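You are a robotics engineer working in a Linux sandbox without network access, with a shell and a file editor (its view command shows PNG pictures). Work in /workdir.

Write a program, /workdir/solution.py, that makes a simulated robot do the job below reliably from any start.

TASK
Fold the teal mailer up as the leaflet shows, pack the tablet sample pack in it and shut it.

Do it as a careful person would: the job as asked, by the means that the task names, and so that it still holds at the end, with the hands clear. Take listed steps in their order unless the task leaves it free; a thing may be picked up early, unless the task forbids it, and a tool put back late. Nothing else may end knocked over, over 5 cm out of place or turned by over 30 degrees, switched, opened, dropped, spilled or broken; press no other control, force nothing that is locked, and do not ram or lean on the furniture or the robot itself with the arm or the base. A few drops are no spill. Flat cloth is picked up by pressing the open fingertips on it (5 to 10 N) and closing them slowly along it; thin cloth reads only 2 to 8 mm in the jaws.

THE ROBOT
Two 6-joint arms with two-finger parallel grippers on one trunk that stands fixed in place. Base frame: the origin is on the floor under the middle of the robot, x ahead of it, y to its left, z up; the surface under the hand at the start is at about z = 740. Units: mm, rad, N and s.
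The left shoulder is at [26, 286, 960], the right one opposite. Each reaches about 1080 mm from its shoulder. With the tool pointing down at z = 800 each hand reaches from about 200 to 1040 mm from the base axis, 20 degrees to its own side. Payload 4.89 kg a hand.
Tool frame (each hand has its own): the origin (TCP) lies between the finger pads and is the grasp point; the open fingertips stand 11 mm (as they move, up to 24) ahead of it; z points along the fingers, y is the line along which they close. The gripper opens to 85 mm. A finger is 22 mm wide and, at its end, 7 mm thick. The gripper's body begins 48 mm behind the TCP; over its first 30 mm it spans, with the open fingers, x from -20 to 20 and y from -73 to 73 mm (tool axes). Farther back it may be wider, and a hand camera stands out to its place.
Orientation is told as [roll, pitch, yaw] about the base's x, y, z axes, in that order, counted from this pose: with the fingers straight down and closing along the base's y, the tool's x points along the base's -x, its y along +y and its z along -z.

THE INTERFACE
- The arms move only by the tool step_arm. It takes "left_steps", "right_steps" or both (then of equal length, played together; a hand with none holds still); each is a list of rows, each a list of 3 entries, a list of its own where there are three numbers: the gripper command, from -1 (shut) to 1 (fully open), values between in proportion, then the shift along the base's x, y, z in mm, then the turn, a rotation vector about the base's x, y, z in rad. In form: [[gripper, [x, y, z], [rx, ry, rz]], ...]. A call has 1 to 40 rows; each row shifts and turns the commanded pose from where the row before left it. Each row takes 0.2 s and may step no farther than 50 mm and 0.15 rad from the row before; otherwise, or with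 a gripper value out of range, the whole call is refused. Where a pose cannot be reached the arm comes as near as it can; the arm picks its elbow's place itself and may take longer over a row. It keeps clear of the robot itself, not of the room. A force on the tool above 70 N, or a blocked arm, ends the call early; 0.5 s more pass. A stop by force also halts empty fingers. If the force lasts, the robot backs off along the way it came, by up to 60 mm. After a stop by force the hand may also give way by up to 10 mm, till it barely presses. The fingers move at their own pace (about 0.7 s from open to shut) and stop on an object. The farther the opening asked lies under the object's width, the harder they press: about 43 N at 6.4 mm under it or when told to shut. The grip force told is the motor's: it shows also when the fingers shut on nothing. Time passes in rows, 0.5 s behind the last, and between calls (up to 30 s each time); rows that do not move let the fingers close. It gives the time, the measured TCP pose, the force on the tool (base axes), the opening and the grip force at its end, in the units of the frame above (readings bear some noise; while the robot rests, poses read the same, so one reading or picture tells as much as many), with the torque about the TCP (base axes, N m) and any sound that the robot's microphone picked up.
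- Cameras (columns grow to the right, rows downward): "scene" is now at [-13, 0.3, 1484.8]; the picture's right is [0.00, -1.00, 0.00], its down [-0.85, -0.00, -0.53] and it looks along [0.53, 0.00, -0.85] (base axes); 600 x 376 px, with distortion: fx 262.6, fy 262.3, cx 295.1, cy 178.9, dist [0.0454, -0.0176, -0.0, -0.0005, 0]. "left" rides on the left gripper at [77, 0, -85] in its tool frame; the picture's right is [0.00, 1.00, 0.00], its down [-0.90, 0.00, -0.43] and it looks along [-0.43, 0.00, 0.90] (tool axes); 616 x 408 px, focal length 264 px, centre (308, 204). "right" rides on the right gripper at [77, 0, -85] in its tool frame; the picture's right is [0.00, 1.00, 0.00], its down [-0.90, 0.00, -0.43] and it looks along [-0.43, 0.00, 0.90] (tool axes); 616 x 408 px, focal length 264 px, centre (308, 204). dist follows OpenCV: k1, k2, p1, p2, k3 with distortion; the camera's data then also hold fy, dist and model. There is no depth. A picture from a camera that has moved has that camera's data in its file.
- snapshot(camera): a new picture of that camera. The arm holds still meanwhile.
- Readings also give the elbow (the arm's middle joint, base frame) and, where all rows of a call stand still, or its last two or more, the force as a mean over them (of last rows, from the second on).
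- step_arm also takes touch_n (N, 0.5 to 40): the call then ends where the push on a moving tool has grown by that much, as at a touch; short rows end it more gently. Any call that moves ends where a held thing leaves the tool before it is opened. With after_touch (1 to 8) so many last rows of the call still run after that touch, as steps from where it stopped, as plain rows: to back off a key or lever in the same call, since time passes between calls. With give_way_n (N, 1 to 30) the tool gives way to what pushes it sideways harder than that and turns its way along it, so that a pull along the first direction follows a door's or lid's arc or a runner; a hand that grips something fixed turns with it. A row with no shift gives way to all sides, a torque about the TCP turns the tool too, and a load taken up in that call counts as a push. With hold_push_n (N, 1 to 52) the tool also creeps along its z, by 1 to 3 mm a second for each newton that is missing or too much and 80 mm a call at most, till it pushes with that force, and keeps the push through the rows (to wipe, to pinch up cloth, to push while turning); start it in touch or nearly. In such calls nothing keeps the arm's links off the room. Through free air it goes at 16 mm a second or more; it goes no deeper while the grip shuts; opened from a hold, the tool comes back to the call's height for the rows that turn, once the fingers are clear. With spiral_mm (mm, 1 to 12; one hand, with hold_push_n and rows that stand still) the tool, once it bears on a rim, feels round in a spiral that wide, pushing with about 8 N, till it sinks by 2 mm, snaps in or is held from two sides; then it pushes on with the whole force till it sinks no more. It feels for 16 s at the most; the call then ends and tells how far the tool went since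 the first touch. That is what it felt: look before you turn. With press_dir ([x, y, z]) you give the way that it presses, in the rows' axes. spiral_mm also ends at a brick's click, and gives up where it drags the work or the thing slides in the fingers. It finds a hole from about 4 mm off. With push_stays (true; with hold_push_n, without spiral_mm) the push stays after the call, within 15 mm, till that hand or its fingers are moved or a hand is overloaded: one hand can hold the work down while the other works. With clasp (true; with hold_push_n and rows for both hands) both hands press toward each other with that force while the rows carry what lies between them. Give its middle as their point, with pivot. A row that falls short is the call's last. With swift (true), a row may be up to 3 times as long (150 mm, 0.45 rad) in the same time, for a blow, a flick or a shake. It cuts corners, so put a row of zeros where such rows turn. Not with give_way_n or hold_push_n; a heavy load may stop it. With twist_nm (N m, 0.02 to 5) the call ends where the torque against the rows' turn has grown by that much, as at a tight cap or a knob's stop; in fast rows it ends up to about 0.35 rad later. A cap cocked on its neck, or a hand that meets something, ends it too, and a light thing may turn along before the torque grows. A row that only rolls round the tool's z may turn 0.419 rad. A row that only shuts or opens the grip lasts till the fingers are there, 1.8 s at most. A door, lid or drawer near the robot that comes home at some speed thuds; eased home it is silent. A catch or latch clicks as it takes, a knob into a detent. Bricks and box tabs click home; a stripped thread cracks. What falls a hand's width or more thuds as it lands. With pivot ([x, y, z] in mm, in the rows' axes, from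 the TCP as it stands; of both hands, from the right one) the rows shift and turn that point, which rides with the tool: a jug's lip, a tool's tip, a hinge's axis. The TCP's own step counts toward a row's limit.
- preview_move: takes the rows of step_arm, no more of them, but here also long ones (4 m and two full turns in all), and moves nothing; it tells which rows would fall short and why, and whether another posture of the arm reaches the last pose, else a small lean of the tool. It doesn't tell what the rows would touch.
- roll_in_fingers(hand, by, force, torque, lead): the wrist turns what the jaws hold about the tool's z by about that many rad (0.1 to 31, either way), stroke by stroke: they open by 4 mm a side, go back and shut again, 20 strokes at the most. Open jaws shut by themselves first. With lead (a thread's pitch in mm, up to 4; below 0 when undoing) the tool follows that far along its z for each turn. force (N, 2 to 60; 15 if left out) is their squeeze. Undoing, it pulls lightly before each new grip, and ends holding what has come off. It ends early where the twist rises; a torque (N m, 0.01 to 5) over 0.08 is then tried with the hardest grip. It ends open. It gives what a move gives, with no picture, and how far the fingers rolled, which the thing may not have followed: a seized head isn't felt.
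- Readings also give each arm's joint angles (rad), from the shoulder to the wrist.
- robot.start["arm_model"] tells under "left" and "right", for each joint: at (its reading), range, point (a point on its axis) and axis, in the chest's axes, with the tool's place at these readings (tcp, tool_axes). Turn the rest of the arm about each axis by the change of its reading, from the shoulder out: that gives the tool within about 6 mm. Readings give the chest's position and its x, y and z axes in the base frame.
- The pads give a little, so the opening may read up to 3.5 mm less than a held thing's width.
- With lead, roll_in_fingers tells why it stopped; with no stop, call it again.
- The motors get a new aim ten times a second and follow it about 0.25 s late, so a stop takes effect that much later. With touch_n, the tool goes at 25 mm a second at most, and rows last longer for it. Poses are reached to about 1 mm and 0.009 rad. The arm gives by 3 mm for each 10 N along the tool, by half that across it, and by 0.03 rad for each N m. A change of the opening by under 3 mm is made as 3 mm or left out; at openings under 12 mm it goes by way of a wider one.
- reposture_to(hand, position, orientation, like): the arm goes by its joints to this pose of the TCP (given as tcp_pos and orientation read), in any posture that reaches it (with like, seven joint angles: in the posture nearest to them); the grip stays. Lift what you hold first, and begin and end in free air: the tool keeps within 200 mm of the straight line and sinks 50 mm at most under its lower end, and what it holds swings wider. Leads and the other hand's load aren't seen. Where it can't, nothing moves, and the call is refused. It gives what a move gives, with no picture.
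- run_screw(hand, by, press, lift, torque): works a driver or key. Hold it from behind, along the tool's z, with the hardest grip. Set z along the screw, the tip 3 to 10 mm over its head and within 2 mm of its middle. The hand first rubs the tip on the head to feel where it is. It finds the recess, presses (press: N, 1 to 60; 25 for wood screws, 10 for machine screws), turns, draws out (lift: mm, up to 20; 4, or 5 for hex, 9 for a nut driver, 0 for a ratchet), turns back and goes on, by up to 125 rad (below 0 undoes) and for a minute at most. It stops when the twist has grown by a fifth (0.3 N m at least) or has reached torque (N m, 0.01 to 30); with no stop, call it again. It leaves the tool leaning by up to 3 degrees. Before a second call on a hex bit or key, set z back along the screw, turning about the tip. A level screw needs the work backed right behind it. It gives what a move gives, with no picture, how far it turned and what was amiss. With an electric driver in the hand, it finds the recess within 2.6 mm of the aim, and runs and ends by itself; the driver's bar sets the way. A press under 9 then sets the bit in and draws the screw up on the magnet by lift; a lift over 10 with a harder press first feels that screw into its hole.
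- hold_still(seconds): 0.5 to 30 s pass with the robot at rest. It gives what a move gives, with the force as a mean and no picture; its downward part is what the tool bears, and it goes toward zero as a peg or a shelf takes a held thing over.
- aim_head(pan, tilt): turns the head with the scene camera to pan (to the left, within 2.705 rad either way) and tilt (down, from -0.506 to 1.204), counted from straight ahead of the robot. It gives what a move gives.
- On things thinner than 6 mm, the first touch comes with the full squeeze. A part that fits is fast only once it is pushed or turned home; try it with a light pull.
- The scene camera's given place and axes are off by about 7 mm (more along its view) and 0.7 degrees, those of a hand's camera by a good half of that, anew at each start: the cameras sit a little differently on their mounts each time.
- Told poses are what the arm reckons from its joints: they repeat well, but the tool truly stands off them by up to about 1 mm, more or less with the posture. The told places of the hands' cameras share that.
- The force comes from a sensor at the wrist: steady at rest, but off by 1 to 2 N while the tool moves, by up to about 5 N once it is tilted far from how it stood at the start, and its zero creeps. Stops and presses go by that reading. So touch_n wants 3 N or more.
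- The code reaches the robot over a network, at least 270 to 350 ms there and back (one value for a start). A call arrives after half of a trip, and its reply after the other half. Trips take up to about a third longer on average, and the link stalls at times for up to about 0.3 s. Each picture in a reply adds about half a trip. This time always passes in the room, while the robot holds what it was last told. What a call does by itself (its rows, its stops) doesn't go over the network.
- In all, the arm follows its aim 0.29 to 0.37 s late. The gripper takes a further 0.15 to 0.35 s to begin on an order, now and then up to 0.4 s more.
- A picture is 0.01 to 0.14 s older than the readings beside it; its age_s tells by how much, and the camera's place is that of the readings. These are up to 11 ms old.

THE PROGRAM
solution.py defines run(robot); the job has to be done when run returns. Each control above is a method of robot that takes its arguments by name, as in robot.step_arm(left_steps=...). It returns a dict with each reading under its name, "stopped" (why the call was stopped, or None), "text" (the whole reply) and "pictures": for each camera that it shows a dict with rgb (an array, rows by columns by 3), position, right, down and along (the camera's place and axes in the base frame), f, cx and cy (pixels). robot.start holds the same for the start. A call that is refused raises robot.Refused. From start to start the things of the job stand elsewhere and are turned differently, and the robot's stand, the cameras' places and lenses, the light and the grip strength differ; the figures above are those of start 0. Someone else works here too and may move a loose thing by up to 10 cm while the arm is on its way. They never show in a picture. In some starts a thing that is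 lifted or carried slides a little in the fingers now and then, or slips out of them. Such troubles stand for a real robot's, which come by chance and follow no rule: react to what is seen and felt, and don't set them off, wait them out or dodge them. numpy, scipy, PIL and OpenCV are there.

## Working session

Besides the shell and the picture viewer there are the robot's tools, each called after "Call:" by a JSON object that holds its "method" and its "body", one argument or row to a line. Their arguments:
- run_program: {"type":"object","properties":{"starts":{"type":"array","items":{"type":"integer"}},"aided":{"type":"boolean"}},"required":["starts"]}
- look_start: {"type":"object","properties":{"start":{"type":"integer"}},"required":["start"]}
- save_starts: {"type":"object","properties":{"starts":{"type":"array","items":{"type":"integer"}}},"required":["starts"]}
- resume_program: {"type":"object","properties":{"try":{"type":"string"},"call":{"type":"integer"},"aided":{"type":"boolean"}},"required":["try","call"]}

Start 0 reads:
t: 0.0
left_tcp_pos: [644.8, 130.9, 976.1]
left_orientation: [0.0, -0.002, 0.0]
left_contact_force: [0.0, 0.0, 0.0]
left_ft_torque: [0.0, 0.0, 0.0]
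left_gripper_width: 85.0
left_grip_force: 0.1
left_joint angles: [0.251, 0.408, 0.0, 1.506, 1.916, 1.571, 0.253]
left_elbow: [222.1, 370.9, 1350.2]
right_tcp_pos: [558.3, -397.9, 988.1]
right_orientation: [0.001, 0.002, 0.0]
right_contact_force: [0.0, 0.0, 0.0]
right_ft_torque: [0.0, 0.0, 0.0]
right_gripper_width: 85.0
right_grip_force: 0.1
right_joint angles: [-0.227, 0.047, 0.0, 1.927, 1.974, 1.571, -0.227]
right_elbow: [80.8, -417.9, 1385.1]
chest position: [0.0, -0.2, 960.0]
chest axes: [[1.0, 0.0, 0.0], [0.0, 1.0, 0.0], [0.0, 0.0, 1.0]]
head pan, tilt: [0.005, 1.014]
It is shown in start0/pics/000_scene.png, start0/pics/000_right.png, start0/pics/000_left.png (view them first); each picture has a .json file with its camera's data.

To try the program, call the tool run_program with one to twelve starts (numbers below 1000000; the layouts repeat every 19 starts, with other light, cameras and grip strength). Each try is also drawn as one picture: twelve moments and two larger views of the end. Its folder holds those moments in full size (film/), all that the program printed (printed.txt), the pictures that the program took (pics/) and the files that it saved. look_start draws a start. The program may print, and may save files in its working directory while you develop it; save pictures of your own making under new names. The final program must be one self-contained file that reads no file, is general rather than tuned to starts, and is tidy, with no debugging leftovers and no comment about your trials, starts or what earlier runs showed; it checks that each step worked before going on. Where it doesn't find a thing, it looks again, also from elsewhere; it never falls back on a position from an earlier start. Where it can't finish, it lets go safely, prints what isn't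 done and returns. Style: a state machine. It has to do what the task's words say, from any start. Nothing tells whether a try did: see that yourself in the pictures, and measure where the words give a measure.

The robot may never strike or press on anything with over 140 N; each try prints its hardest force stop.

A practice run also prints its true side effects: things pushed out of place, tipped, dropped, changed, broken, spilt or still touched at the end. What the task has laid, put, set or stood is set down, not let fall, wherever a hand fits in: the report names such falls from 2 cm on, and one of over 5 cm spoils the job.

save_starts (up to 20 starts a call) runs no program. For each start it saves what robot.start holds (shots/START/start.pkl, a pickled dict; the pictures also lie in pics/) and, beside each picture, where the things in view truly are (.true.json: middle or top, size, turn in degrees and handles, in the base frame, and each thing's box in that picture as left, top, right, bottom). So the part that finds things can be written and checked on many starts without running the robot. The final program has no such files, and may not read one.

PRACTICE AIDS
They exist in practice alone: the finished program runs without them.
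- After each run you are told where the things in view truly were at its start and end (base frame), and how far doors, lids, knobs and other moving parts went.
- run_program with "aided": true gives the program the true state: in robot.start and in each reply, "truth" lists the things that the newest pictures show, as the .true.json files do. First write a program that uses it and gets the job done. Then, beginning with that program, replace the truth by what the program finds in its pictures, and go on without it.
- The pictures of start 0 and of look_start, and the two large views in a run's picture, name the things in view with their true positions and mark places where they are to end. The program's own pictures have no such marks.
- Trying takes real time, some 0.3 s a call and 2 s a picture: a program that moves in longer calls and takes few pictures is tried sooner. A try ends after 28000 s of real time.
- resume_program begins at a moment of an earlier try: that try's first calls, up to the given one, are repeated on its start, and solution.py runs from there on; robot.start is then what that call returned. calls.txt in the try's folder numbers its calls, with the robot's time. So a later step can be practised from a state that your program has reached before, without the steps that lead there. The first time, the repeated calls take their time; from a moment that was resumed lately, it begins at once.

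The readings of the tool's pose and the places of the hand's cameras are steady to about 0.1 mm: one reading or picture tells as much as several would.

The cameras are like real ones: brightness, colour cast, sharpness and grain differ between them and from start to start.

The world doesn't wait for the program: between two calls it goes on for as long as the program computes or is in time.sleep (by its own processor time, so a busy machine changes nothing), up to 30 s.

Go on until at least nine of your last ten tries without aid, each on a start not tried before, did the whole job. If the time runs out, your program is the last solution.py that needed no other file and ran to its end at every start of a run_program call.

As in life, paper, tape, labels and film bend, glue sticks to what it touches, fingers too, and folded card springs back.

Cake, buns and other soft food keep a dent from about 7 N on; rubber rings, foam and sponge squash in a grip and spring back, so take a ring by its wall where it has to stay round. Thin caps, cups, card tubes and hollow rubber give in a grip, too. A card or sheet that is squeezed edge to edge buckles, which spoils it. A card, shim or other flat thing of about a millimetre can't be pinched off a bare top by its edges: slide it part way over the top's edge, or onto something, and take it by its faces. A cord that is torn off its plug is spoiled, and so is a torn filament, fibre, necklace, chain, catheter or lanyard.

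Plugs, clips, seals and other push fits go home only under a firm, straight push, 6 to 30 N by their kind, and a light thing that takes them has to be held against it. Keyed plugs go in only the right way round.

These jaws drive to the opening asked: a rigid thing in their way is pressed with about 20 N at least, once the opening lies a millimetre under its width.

```bash
cd /workdir; ls -laR . | head -50; cat start0/pics/*.json; nproc; free -g; python3 -V
```

```text
.:
total 16
drwxr-xr-x  4 agent agent 4096 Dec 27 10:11 .
drwxr-xr-x 22 root  root  4096 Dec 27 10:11 ..
drwxr-xr-x  2 agent agent 4096 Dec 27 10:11 pics
drwxr-xr-x  3 agent agent 4096 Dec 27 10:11 start0

./pics:
total 8
drwxr-xr-x 2 agent agent 4096 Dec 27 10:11 .
drwxr-xr-x 4 agent agent 4096 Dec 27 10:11 ..

./start0:
total 12
drwxr-xr-x 3 agent agent 4096 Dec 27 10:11 .
drwxr-xr-x 4 agent agent 4096 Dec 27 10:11 ..
drwxr-xr-x 2 agent agent 4096 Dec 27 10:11 pics

./start0/pics:
total 1040
drwxr-xr-x 2 agent agent   4096 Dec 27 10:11 .
drwxr-xr-x 3 agent agent   4096 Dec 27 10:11 ..
-rw-r--r-- 1 agent agent    195 Jan  1  1970 000_left.json
-rw-r--r-- 1 agent agent 306466 Jan  1  1970 000_left.png
-rw-r--r-- 1 agent agent    193 Jan  1  1970 000_right.json
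-rw-r--r-- 1 agent agent 413947 Jan  1  1970 000_right.png
-rw-r--r-- 1 agent agent    268 Jan  1  1970 000_scene.json
-rw-r--r-- 1 agent agent 318749 Jan  1  1970 000_scene.png
{"position": [568.3, 131.1, 1060.7], "right": [0.0003, 1.0, -0.0004], "down": [0.9016, -0.0001, 0.4327], "along": [0.4327, -0.0005, -0.9016], "f": 264.5, "cx": 308.0, "cy": 204.0, "age_s": 0.041}{"position": [481.0, -397.8, 1072.9], "right": [0.0002, 1.0, 0.0004], "down": [0.9026, -0.0003, 0.4303], "along": [0.4303, 0.0002, -0.9026], "f": 264.5, "cx": 308.0, "cy": 204.0, "age_s": 0.04}{"position": [-13.0, 0.3, 1484.8], "right": [0.0044, -1.0, 0.0], "down": [-0.8494, -0.0037, -0.5277], "along": [0.5277, 0.0023, -0.8494], "f": 262.6, "cx": 295.1, "cy": 178.9, "fy": 262.3, "dist": [0.0454, -0.0176, -0.0, -0.0005, 0], "model": "radial", "age_s": 0.044}2
               total        used        free      shared  buff/cache   available
Mem:               3           0           3           0           0           3
Swap:              0           0           0
Python 3.13.15
```

View /workdir/start0/pics/000_scene.png

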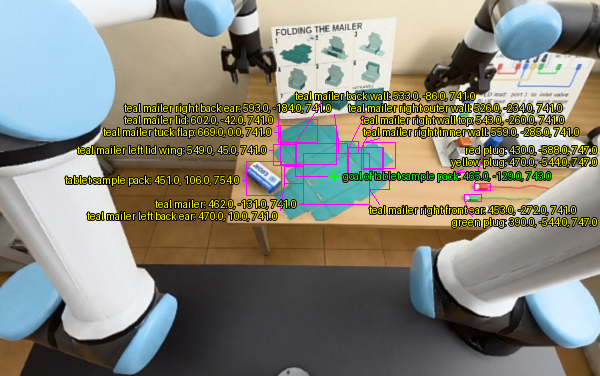

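View /workdir/start0/pics/000_left.png

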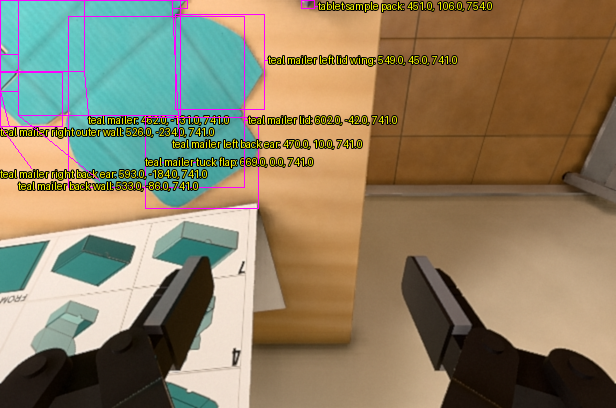

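View /workdir/start0/pics/000_right.png

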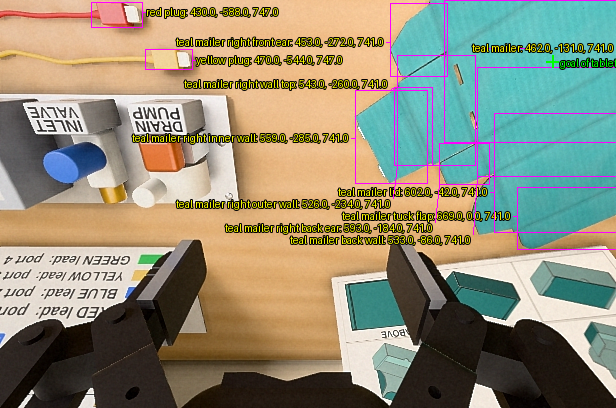

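Call:
{"method": "save_starts", "body": {
  "starts": [0,1,2,3,4,5,6,7,8,9,10,11,12,13,14,15,16,17,18]
}}

```text
shots/0: start.pkl, pics/000_scene.true.json, pics/000_right.true.json, pics/000_left.true.json
shots/1: start.pkl, pics/000_scene.true.json, pics/000_right.true.json, pics/000_left.true.json
shots/2: start.pkl, pics/000_scene.true.json, pics/000_right.true.json, pics/000_left.true.json
shots/3: start.pkl, pics/000_scene.true.json, pics/000_right.true.json, pics/000_left.true.json
shots/4: start.pkl, pics/000_scene.true.json, pics/000_right.true.json, pics/000_left.true.json
shots/5: start.pkl, pics/000_scene.true.json, pics/000_right.true.json, pics/000_left.true.json
shots/6: start.pkl, pics/000_scene.true.json, pics/000_right.true.json, pics/000_left.true.json
shots/7: start.pkl, pics/000_scene.true.json, pics/000_right.true.json, pics/000_left.true.json
shots/8: start.pkl, pics/000_scene.true.json, pics/000_right.true.json, pics/000_left.true.json
shots/9: start.pkl, pics/000_scene.true.json, pics/000_right.true.json, pics/000_left.true.json
shots/10: start.pkl, pics/000_scene.true.json, pics/000_right.true.json, pics/000_left.true.json
shots/11: start.pkl, pics/000_scene.true.json, pics/000_right.true.json, pics/000_left.true.json
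shots/12: start.pkl, pics/000_scene.true.json, pics/000_right.true.json, pics/000_left.true.json
shots/13: start.pkl, pics/000_scene.true.json, pics/000_right.true.json, pics/000_left.true.json
shots/14: start.pkl, pics/000_scene.true.json, pics/000_right.true.json, pics/000_left.true.json
shots/15: start.pkl, pics/000_scene.true.json, pics/000_right.true.json, pics/000_left.true.json
shots/16: start.pkl, pics/000_scene.true.json, pics/000_right.true.json, pics/000_left.true.json
shots/17: start.pkl, pics/000_scene.true.json, pics/000_right.true.json, pics/000_left.true.json
shots/18: start.pkl, pics/000_scene.true.json, pics/000_right.true.json, pics/000_left.true.json
```

```bash
cd /workdir; ls -R shots/0; cat shots/0/pics/000_scene.true.json; echo; python3 -c "
import pickle
d=pickle.load(open('shots/0/start.pkl','rb'))
for k,v in d.items():
    if k=='pictures':
        for c,p in v.items(): print(c,{kk:(vv if kk!='rgb' else vv.shape) for kk,vv in p.items()})
    else: print(k,repr(v))
"
```

```text
shots/0:
pics
start.pkl

shots/0/pics:
000_left.json
000_left.png
000_left.true.json
000_right.json
000_right.png
000_right.true.json
000_scene.json
000_scene.png
000_scene.true.json
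{"time_s": 0.0, "things": [{"name": "teal mailer", "centre": [462.0, -131.0, 741.0], "size": [186.0, 113.0, 3.0], "yaw": -58.0, "tilt": 0, "foot_top_z": [740.0, 743.0], "box": [303, 153, 369, 204]}, {"name": "tablet sample pack", "centre": [451.0, 106.0, 754.0], "size": [110.0, 52.0, 28.0], "yaw": -131.0, "tilt": 0, "foot_top_z": [740.0, 768.0], "box": [246, 161, 281, 195]}, {"name": "teal mailer inside", "top": [465.0, -129.0, 743.0], "size": [142.0, 86.0], "yaw": -58.0}, {"name": "teal mailer left lid wing", "centre": [549.0, 45.0, 741.0], "handles": [[550.0, 66.0, 741.0]], "moves": "turns", "axis": [0.85, 0.53, 0.0], "pivot": [557.0, 26.0, 741.0], "now": 0.0, "shut_open": [90.0, 0.0], "box": [273, 144, 296, 165]}, {"name": "teal mailer tuck flap", "centre": [669.0, 0.0, 741.0], "handles": [[683.0, 8.0, 741.0]], "moves": "turns", "axis": [0.53, -0.85, 0.0], "pivot": [649.0, -13.0, 741.0], "now": -0.0, "shut_open": [90.0, 0.0], "box": [278, 119, 317, 142]}, {"name": "teal mailer right inner wall", "centre": [559.0, -285.0, 741.0], "handles": [[569.0, -302.0, 741.0]], "moves": "turns", "axis": [-0.85, -0.53, 0.0], "pivot": [544.0, -262.0, 741.0], "now": 0.0, "shut_open": [90.0, 0.0], "box": [363, 142, 395, 168]}, {"name": "teal mailer right wall top", "centre": [543.0, -260.0, 741.0], "moves": "turns", "axis": [-0.85, -0.53, 0.0], "pivot": [541.0, -257.0, 741.0], "now": 0.0, "shut_open": [90.0, 0.0], "box": [361, 147, 383, 169]}, {"name": "teal mailer lid", "centre": [602.0, -42.0, 741.0], "moves": "turns", "axis": [0.53, -0.85, 0.0], "pivot": [556.0, -72.0, 741.0], "now": -0.0, "shut_open": [90.0, 0.0], "box": [280, 125, 336, 164]}, {"name": "yellow plug", "centre": [470.0, -544.0, 747.0], "size": [19.0, 14.0, 47.0], "yaw": 0.0, "tilt": 90, "foot_top_z": [740.0, 754.0],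 "box": [455, 172, 472, 179]}, {"name": "teal mailer right front ear", "centre": [453.0, -272.0, 741.0], "handles": [[467.0, -287.0, 741.0]], "moves": "turns", "axis": [-0.85, -0.53, 0.0], "pivot": [438.0, -253.0, 741.0], "now": -0.0, "shut_open": [90.0, 0.0], "box": [369, 171, 389, 189]}, {"name": "teal mailer right outer wall", "centre": [526.0, -234.0, 741.0], "moves": "turns", "axis": [-0.85, -0.53, 0.0], "pivot": [511.0, -210.0, 741.0], "now": -0.0, "shut_open": [90.0, 0.0], "box": [348, 147, 382, 177]}, {"name": "teal mailer left back ear", "centre": [470.0, 10.0, 741.0], "handles": [[457.0, 24.0, 741.0]], "moves": "turns", "axis": [0.85, 0.53, 0.0], "pivot": [485.0, -10.0, 741.0], "now": 0.0, "shut_open": [90.0, 0.0], "box": [284, 166, 303, 183]}, {"name": "teal mailer right back ear", "centre": [593.0, -184.0, 741.0], "handles": [[600.0, -203.0, 741.0]], "moves": "turns", "axis": [-0.85, -0.53, 0.0], "pivot": [581.0, -162.0, 741.0], "now": 0.0, "shut_open": [90.0, 0.0], "box": [338, 141, 358, 153]}, {"name": "green plug", "centre": [390.0, -544.0, 747.0], "size": [19.0, 14.0, 47.0], "yaw": 0.0, "tilt": 90, "foot_top_z": [740.0, 754.0], "box": [464, 194, 481, 201]}, {"name": "red plug", "centre": [430.0, -588.0, 747.0], "size": [19.0, 14.0, 47.0], "yaw": 0.0, "tilt": 90, "foot_top_z": [740.0, 754.0], "box": [474, 183, 490, 190]}, {"name": "teal mailer back wall", "centre": [533.0, -86.0, 741.0], "moves": "turns", "axis": [0.53, -0.85, 0.0], "pivot": [509.0, -101.0, 741.0], "now": -0.0, "shut_open": [90.0, 0.0], "box": [295, 143, 347, 176]}]}
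stopped None
text 't: 0.0\nleft_tcp_pos: [644.8, 130.9, 976.1]\nleft_orientation: [0.0, -0.002, 0.0]\nleft_contact_force: [0.0, 0.0, 0.0]\nleft_ft_torque: [0.0, 0.0, 0.0]\nleft_gripper_width: 85.0\nleft_grip_force: 0.1\nleft_joint angles: [0.251, 0.408, 0.0, 1.506, 1.916, 1.571, 0.253]\nleft_elbow: [222.1, 370.9, 1350.2]\nright_tcp_pos: [558.3, -397.9, 988.1]\nright_orientation: [0.001, 0.002, 0.0]\nright_contact_force: [0.0, 0.0, 0.0]\nright_ft_torque: [0.0, 0.0, 0.0]\nright_gripper_width: 85.0\nright_grip_force: 0.1\nright_joint angles: [-0.227, 0.047, 0.0, 1.927, 1.974, 1.571, -0.227]\nright_elbow: [80.8, -417.9, 1385.1]\nchest position: [0.0, -0.2, 960.0]\nchest axes: [[1.0, 0.0, 0.0], [0.0, 1.0, 0.0], [0.0, 0.0, 1.0]]\nhead pan, tilt: [0.005, 1.014]'
t 0.0
left_tcp_pos [644.8, 130.9, 976.1]
left_orientation [0.0, -0.002, 0.0]
left_contact_force [0.0, 0.0, 0.0]
left_ft_torque [0.0, 0.0, 0.0]
left_gripper_width 85.0
left_grip_force 0.1
left_joint angles [0.251, 0.408, 0.0, 1.506, 1.916, 1.571, 0.253]
left_elbow [222.1, 370.9, 1350.2]
right_tcp_pos [558.3, -397.9, 988.1]
right_orientation [0.001, 0.002, 0.0]
right_contact_force [0.0, 0.0, 0.0]
right_ft_torque [0.0, 0.0, 0.0]
right_gripper_width 85.0
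right_grip_force 0.1
right_joint angles [-0.227, 0.047, 0.0, 1.927, 1.974, 1.571, -0.227]
right_elbow [80.8, -417.9, 1385.1]
chest position [0.0, -0.2, 960.0]
chest axes [[1.0, 0.0, 0.0], [0.0, 1.0, 0.0], [0.0, 0.0, 1.0]]
head pan, tilt [0.005, 1.014]
scene {'position': array([-1.3000e+01,  3.0000e-01,  1.4848e+03]), 'right': array([ 0.0044, -1.    ,  0.    ]), 'down': array([-0.8494, -0.0037, -0.5277]), 'along': array([ 0.5277,  0.0023, -0.8494]), 'f': 262.6, 'cx': 295.1, 'cy': 178.9, 'fy': 262.3, 'dist': array([ 0.0454, -0.0176, -0.    , -0.0005,  0.    ]), 'model': 'radial', 'age_s': 0.044, 'rgb': (376, 600, 3)}
right {'position': array([ 481. , -397.8, 1072.9]), 'right': array([2.e-04, 1.e+00, 4.e-04]), 'down': array([ 9.026e-01, -3.000e-04,  4.303e-01]), 'along': array([ 4.303e-01,  2.000e-04, -9.026e-01]), 'f': 264.5, 'cx': 308.0, 'cy': 204.0, 'age_s': 0.04, 'rgb': (408, 616, 3)}
left {'position': array([ 568.3,  131.1, 1060.7]), 'right': array([ 3.e-04,  1.e+00, -4.e-04]), 'down': array([ 9.016e-01, -1.000e-04,  4.327e-01]), 'along': array([ 4.327e-01, -5.000e-04, -9.016e-01]), 'f': 264.5, 'cx': 308.0, 'cy': 204.0, 'age_s': 0.041, 'rgb': (408, 616, 3)}
arm_model {'left': {'at': [0.2522, 0.40858, 0.0, 1.50552, 1.91567, 1.5708, 0.25237], 'range': [[-2.96706, 2.96706], [-1.65806, 1.95477], [0.0, 0.0], [0.03491, 2.86234], [-1.15192, 4.76475], [-2.96706, 2.96706], [-3.05433, 3.05433]], 'point': [[60.0, 420.0, 0.0], [25.6, 286.4, 0.0], [25.6, 286.4, 0.0], [221.8, 371.1, 390.0], [579.2, 279.0, 258.1], [547.5, 156.0, 258.1], [644.5, 131.0, 158.3]], 'axis': [[0.0, 0.0, -1.0], [0.2495, 0.9684, 0.0], [0.0, 0.0, 0.0], [0.2495, 0.9684, 0.0], [-0.2495, -0.9684, 0.0], [0.9684, -0.2495, 0.0017], [-0.0016, 0.0004, 1.0]], 'slides': [False, False, False, False, False, False, False],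 'tcp': [644.8, 131.0, 16.2], 'tool_axes': [[-1.0, -0.0002, -0.0016], [-0.0002, 1.0, -0.0004], [0.0016, -0.0004, -1.0]]}, 'right': {'at': [-0.22759, 0.048, 0.0, 1.92702, 1.97379, 1.57062, -0.22759], 'range': [[-2.96706, 2.96706], [-1.65806, 1.95477], [0.0, 0.0], [0.03491, 2.86234], [-1.15192, 4.76475], [-2.96706, 2.96706], [-3.05433, 3.05433]], 'point': [[60.0, -420.0, 0.0], [91.1, -285.6, 0.0], [91.1, -285.6, 0.0], [81.4, -417.8, 424.5], [432.5, -499.1, 270.4], [461.2, -375.4, 270.4], [558.5, -397.9, 170.2]], 'axis': [[0.0, 0.0, 1.0], [0.2257, 0.9742, 0.0], [0.0, 0.0, 0.0], [0.2257, 0.9742, 0.0], [-0.2257, -0.9742, 0.0], [-0.9742, 0.2257, 0.0011], [-0.0011, 0.0004, -1.0]], 'slides': [False, False, False, False, False, False, False], 'tcp': [558.4, -397.9, 28.2], 'tool_axes': [[-1.0, 0.0001, 0.0011], [0.0001, 1.0, 0.0004], [-0.0011, 0.0004, -1.0]]}}
```

```bash
cd /workdir; mkdir -p tmp; python3 -c "
import cv2,numpy as np,pickle
ims=[]
for s in range(19):
    d=pickle.load(open(f'shots/{s}/start.pkl','rb'))
    im=d['pictures']['scene']['rgb'][:,:,::-1].copy()
    cv2.putText(im,str(s),(10,30),0,1,(0,0,255),2)
    ims.append(im)
ims.append(ims[0]*0)
for k in range(0,20,10):
    pass
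a=np.vstack([np.hstack(ims[i:i+3]) for i in range(0,9,3)])
b=np.vstack([np.hstack(ims[i:i+3]) for i in range(9,18,3)])
cv2.imwrite('tmp/a.png',a);cv2.imwrite('tmp/b.png',b)
cv2.imwrite('tmp/c.png',cv2.resize(ims[0][10:240,220:440],None,fx=5,fy=5,interpolation=cv2.INTER_CUBIC))
"
```

```text
(no output)
```

View /workdir/tmp/a.png

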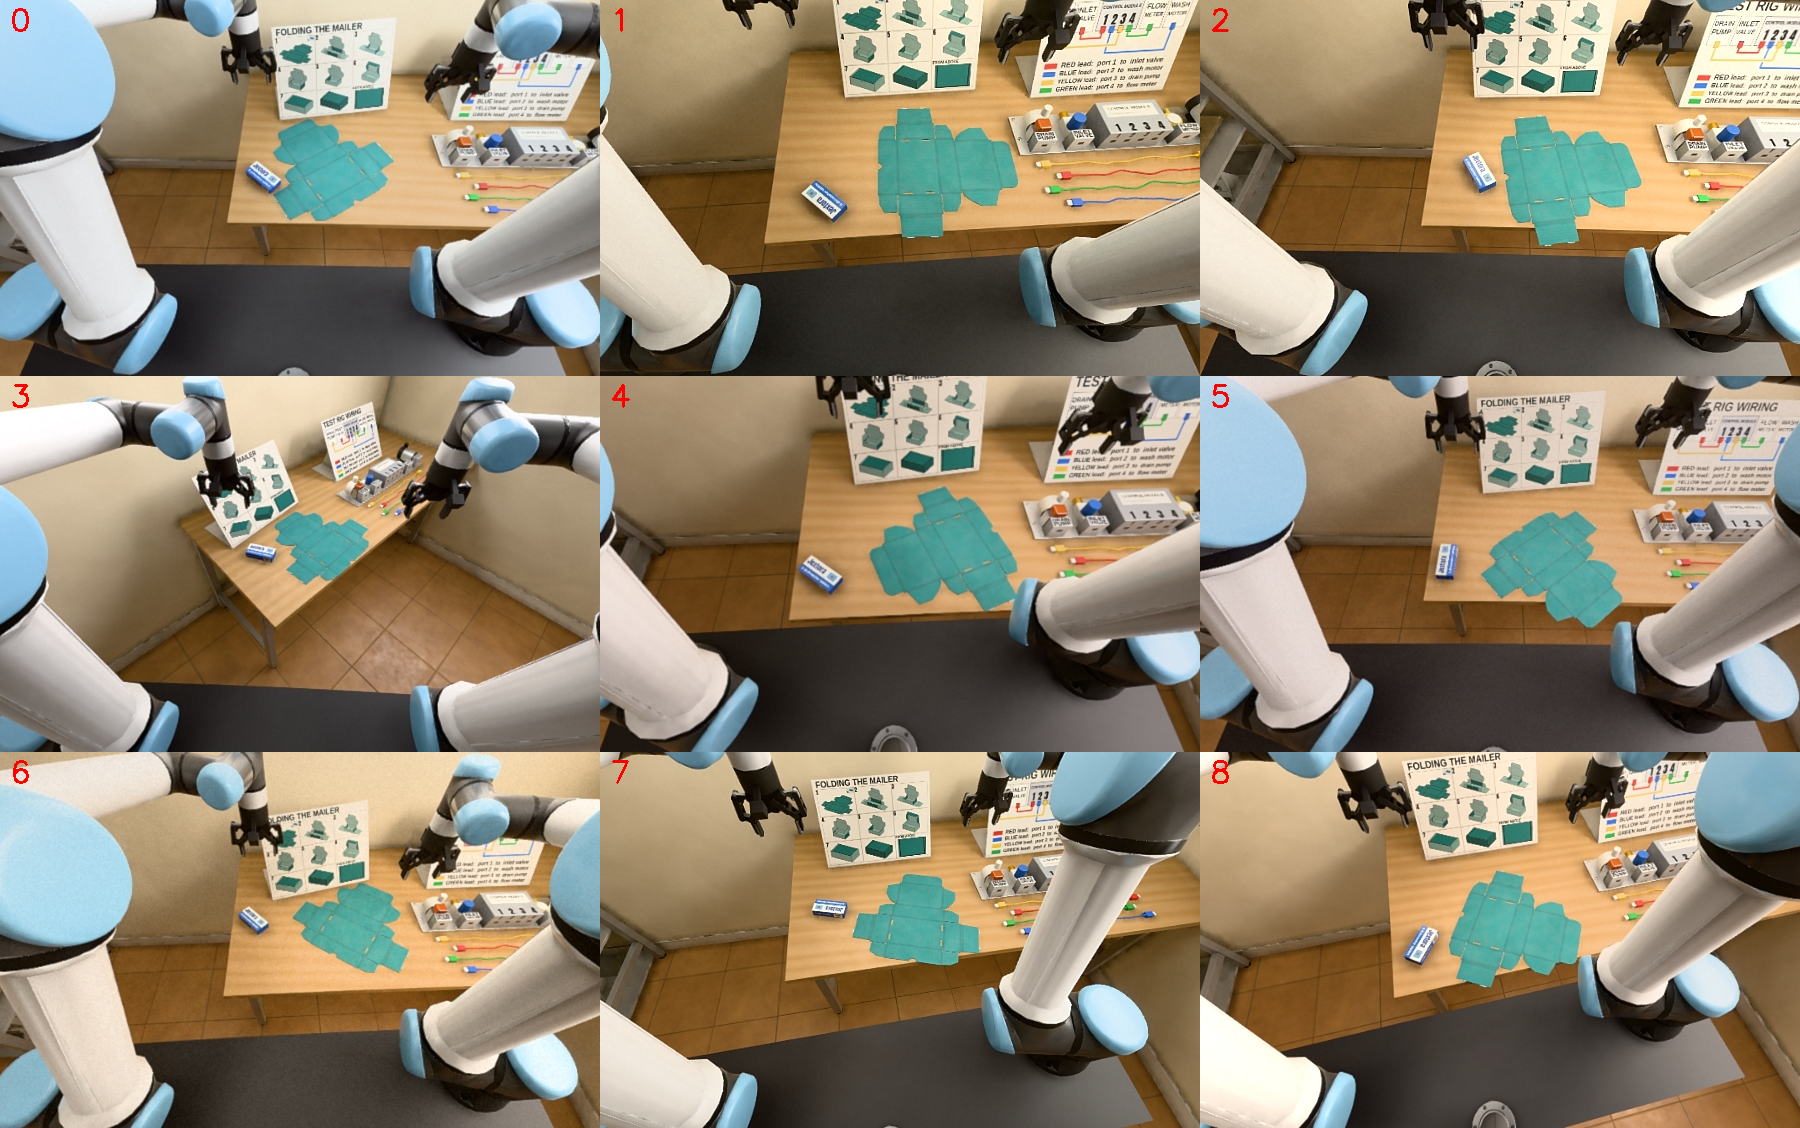

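View /workdir/tmp/b.png

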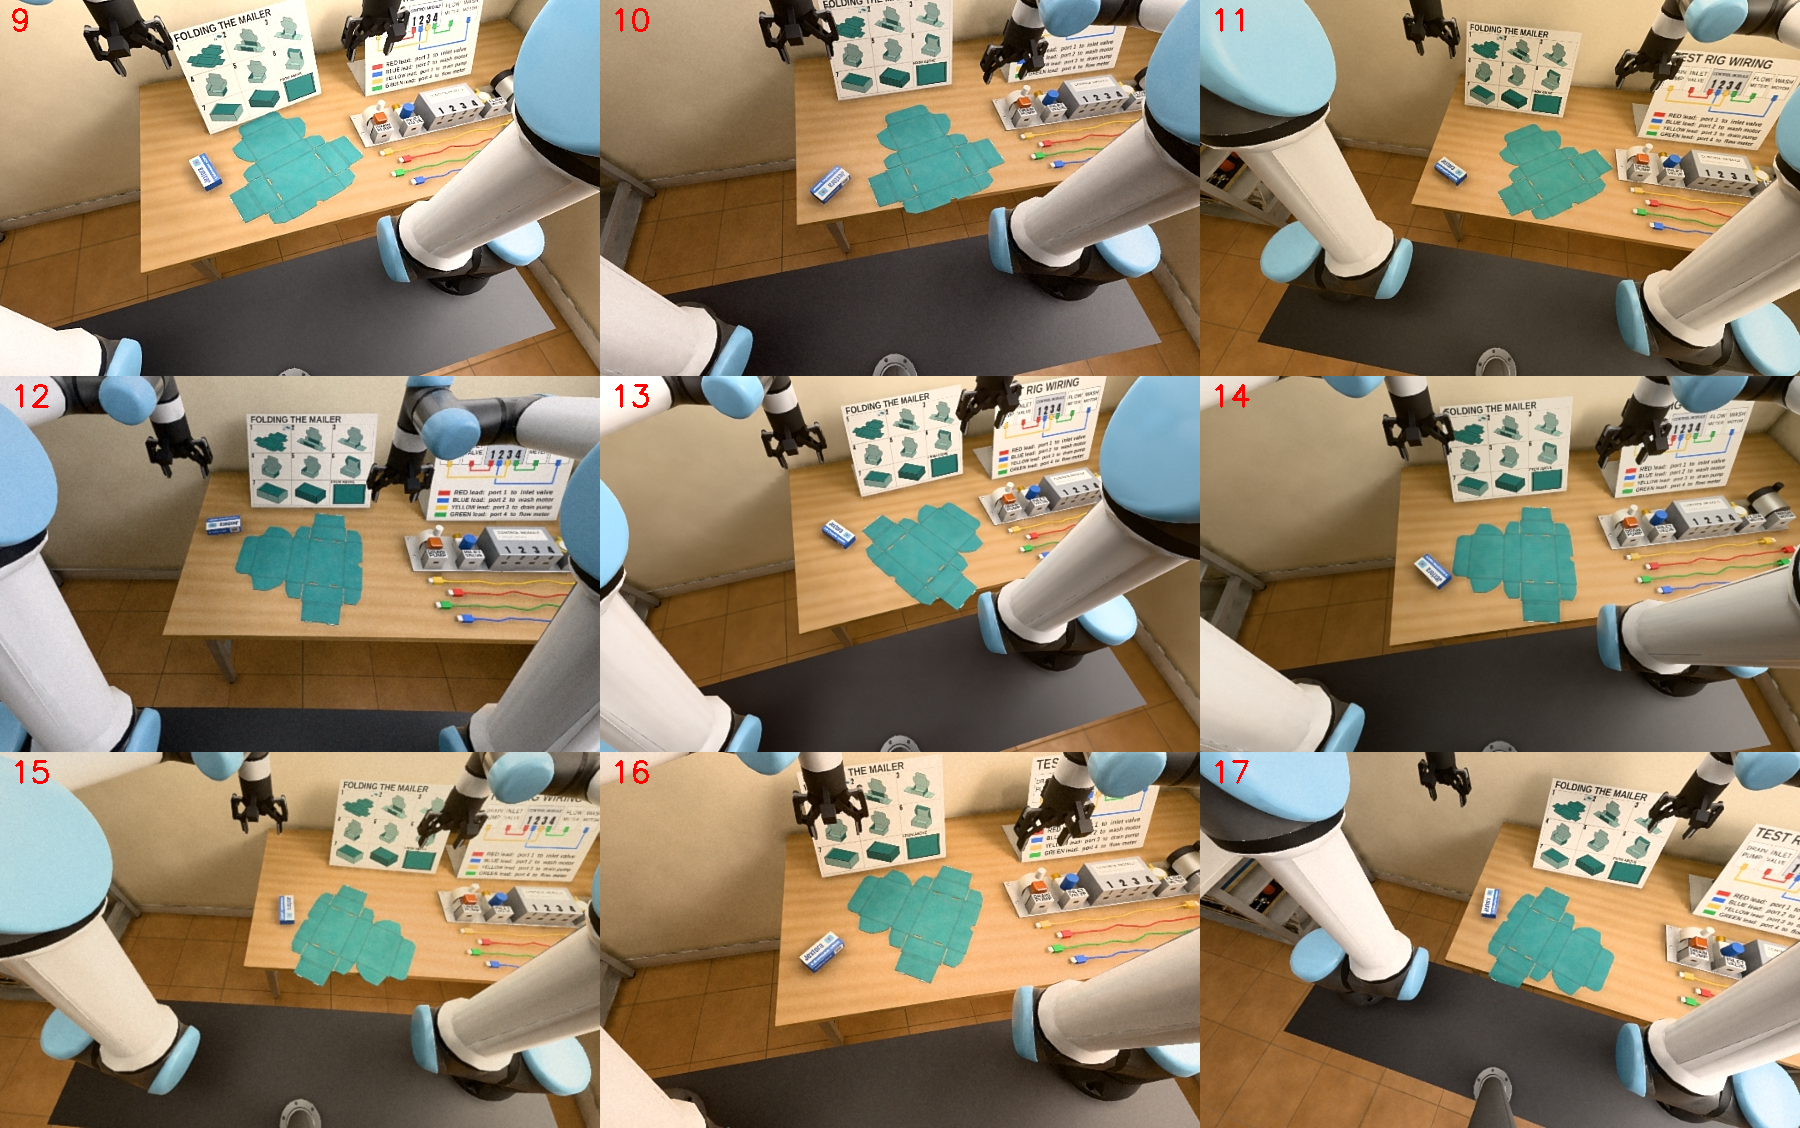

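View /workdir/tmp/c.png

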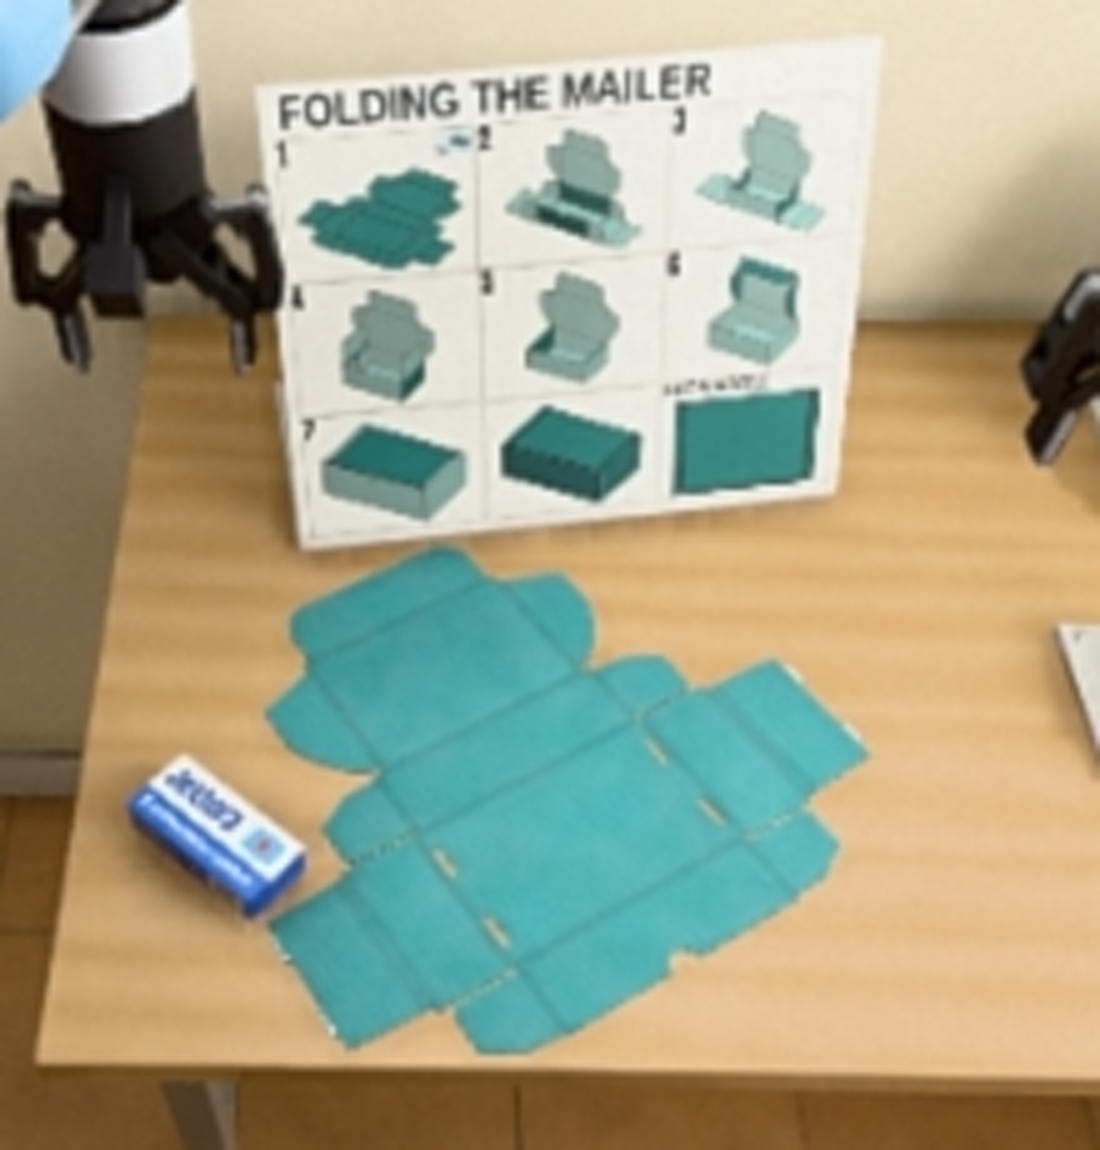

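```bash
cd /workdir; cat > tmp/geo.py <<'E'
import json,numpy as np,pickle
for s in range(19):
    T={}
    for c in ['scene','left','right']:
        for t in json.load(open(f'shots/{s}/pics/000_{c}.true.json'))['things']: T[t['name']]=t
    m=T['teal mailer'];p=T.get('tablet sample pack')
    d=pickle.load(open(f'shots/{s}/start.pkl','rb'))
    lid=T['teal mailer lid']; v=np.array(lid['centre'][:2])-m['centre'][:2]
    print(s,m['centre'],m['size'],m['yaw'],'liddir',round(np.degrees(np.arctan2(v[1],v[0]))),'| pack',p['centre'],p['size'],p['yaw'],'| chest',d['chest position'], 'f',d['pictures']['scene']['f'],d['pictures']['left']['f'],d['pictures']['left']['rgb'].shape,d['pictures']['scene']['position'])
names=set()
for s in range(19):
    T={}
    for c in ['scene','left','right']:
        for t in json.load(open(f'shots/{s}/pics/000_{c}.true.json'))['things']: T[t['name']]=t
    names|=set(T)
    if s in(1,2,7,12):
        m=T['teal mailer'];a=np.radians(m['yaw']);R=np.array([[np.cos(a),np.sin(a)],[-np.sin(a),np.cos(a)]])
        print('---',s)
        for n,t in sorted(T.items()):
            if 'mailer' in n:
                L=lambda p:np.round(R@(np.array(p[:2])-m['centre'][:2]),1)
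                print(n,{k:(L(t[k]) if k!='handles' else L(t[k][0])) for k in ['centre','pivot','handles','top'] if k in t},t.get('size'),t.get('now'),t.get('shut_open'), np.round(R@t['axis'][:2],2) if 'axis' in t else '')
            elif 'plug' not in n: print(n,t)
print(names)
E
python3 tmp/geo.py
```

```text
0 [462.0, -131.0, 741.0] [186.0, 113.0, 3.0] -58.0 liddir 32 | pack [451.0, 106.0, 754.0] [110.0, 52.0, 28.0] -131.0 | chest [0.0, -0.2, 960.0] f 262.6 264.5 (408, 616, 3) [-1.3000e+01  3.0000e-01  1.4848e+03]
1 [445.0, -94.0, 741.0] [186.0, 113.0, 3.0] 177.0 liddir -93 | pack [346.0, 159.0, 754.0] [110.0, 52.0, 28.0] 46.0 | chest [-0.1, 0.1, 959.9] f 312.1 264.5 (408, 616, 3) [ -17.    -5.8 1481. ]
2 [414.0, -125.0, 741.0] [186.0, 113.0, 3.0] -172.0 liddir -82 | pack [405.0, 59.0, 754.0] [110.0, 52.0, 28.0] -151.0 | chest [0.1, -0.1, 959.9] f 288.6 264.5 (408, 616, 3) [ -16.8    1.9 1481.1]
3 [708.0, -123.0, 741.0] [186.0, 113.0, 3.0] -41.0 liddir 49 | pack [656.0, 158.0, 754.0] [110.0, 52.0, 28.0] -104.0 | chest [0.2, 0.1, 960.0] f 250.1 264.5 (408, 616, 3) [  -2.8    4.5 1497.5]Traceback (most recent call last):
  File "/workdir/tmp/geo.py", line 8, in <module>
    lid=T['teal mailer lid']; v=np.array(lid['centre'][:2])-m['centre'][:2]
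        ~^^^^^^^^^^^^^^^^^^^
KeyError: 'teal mailer lid'
```

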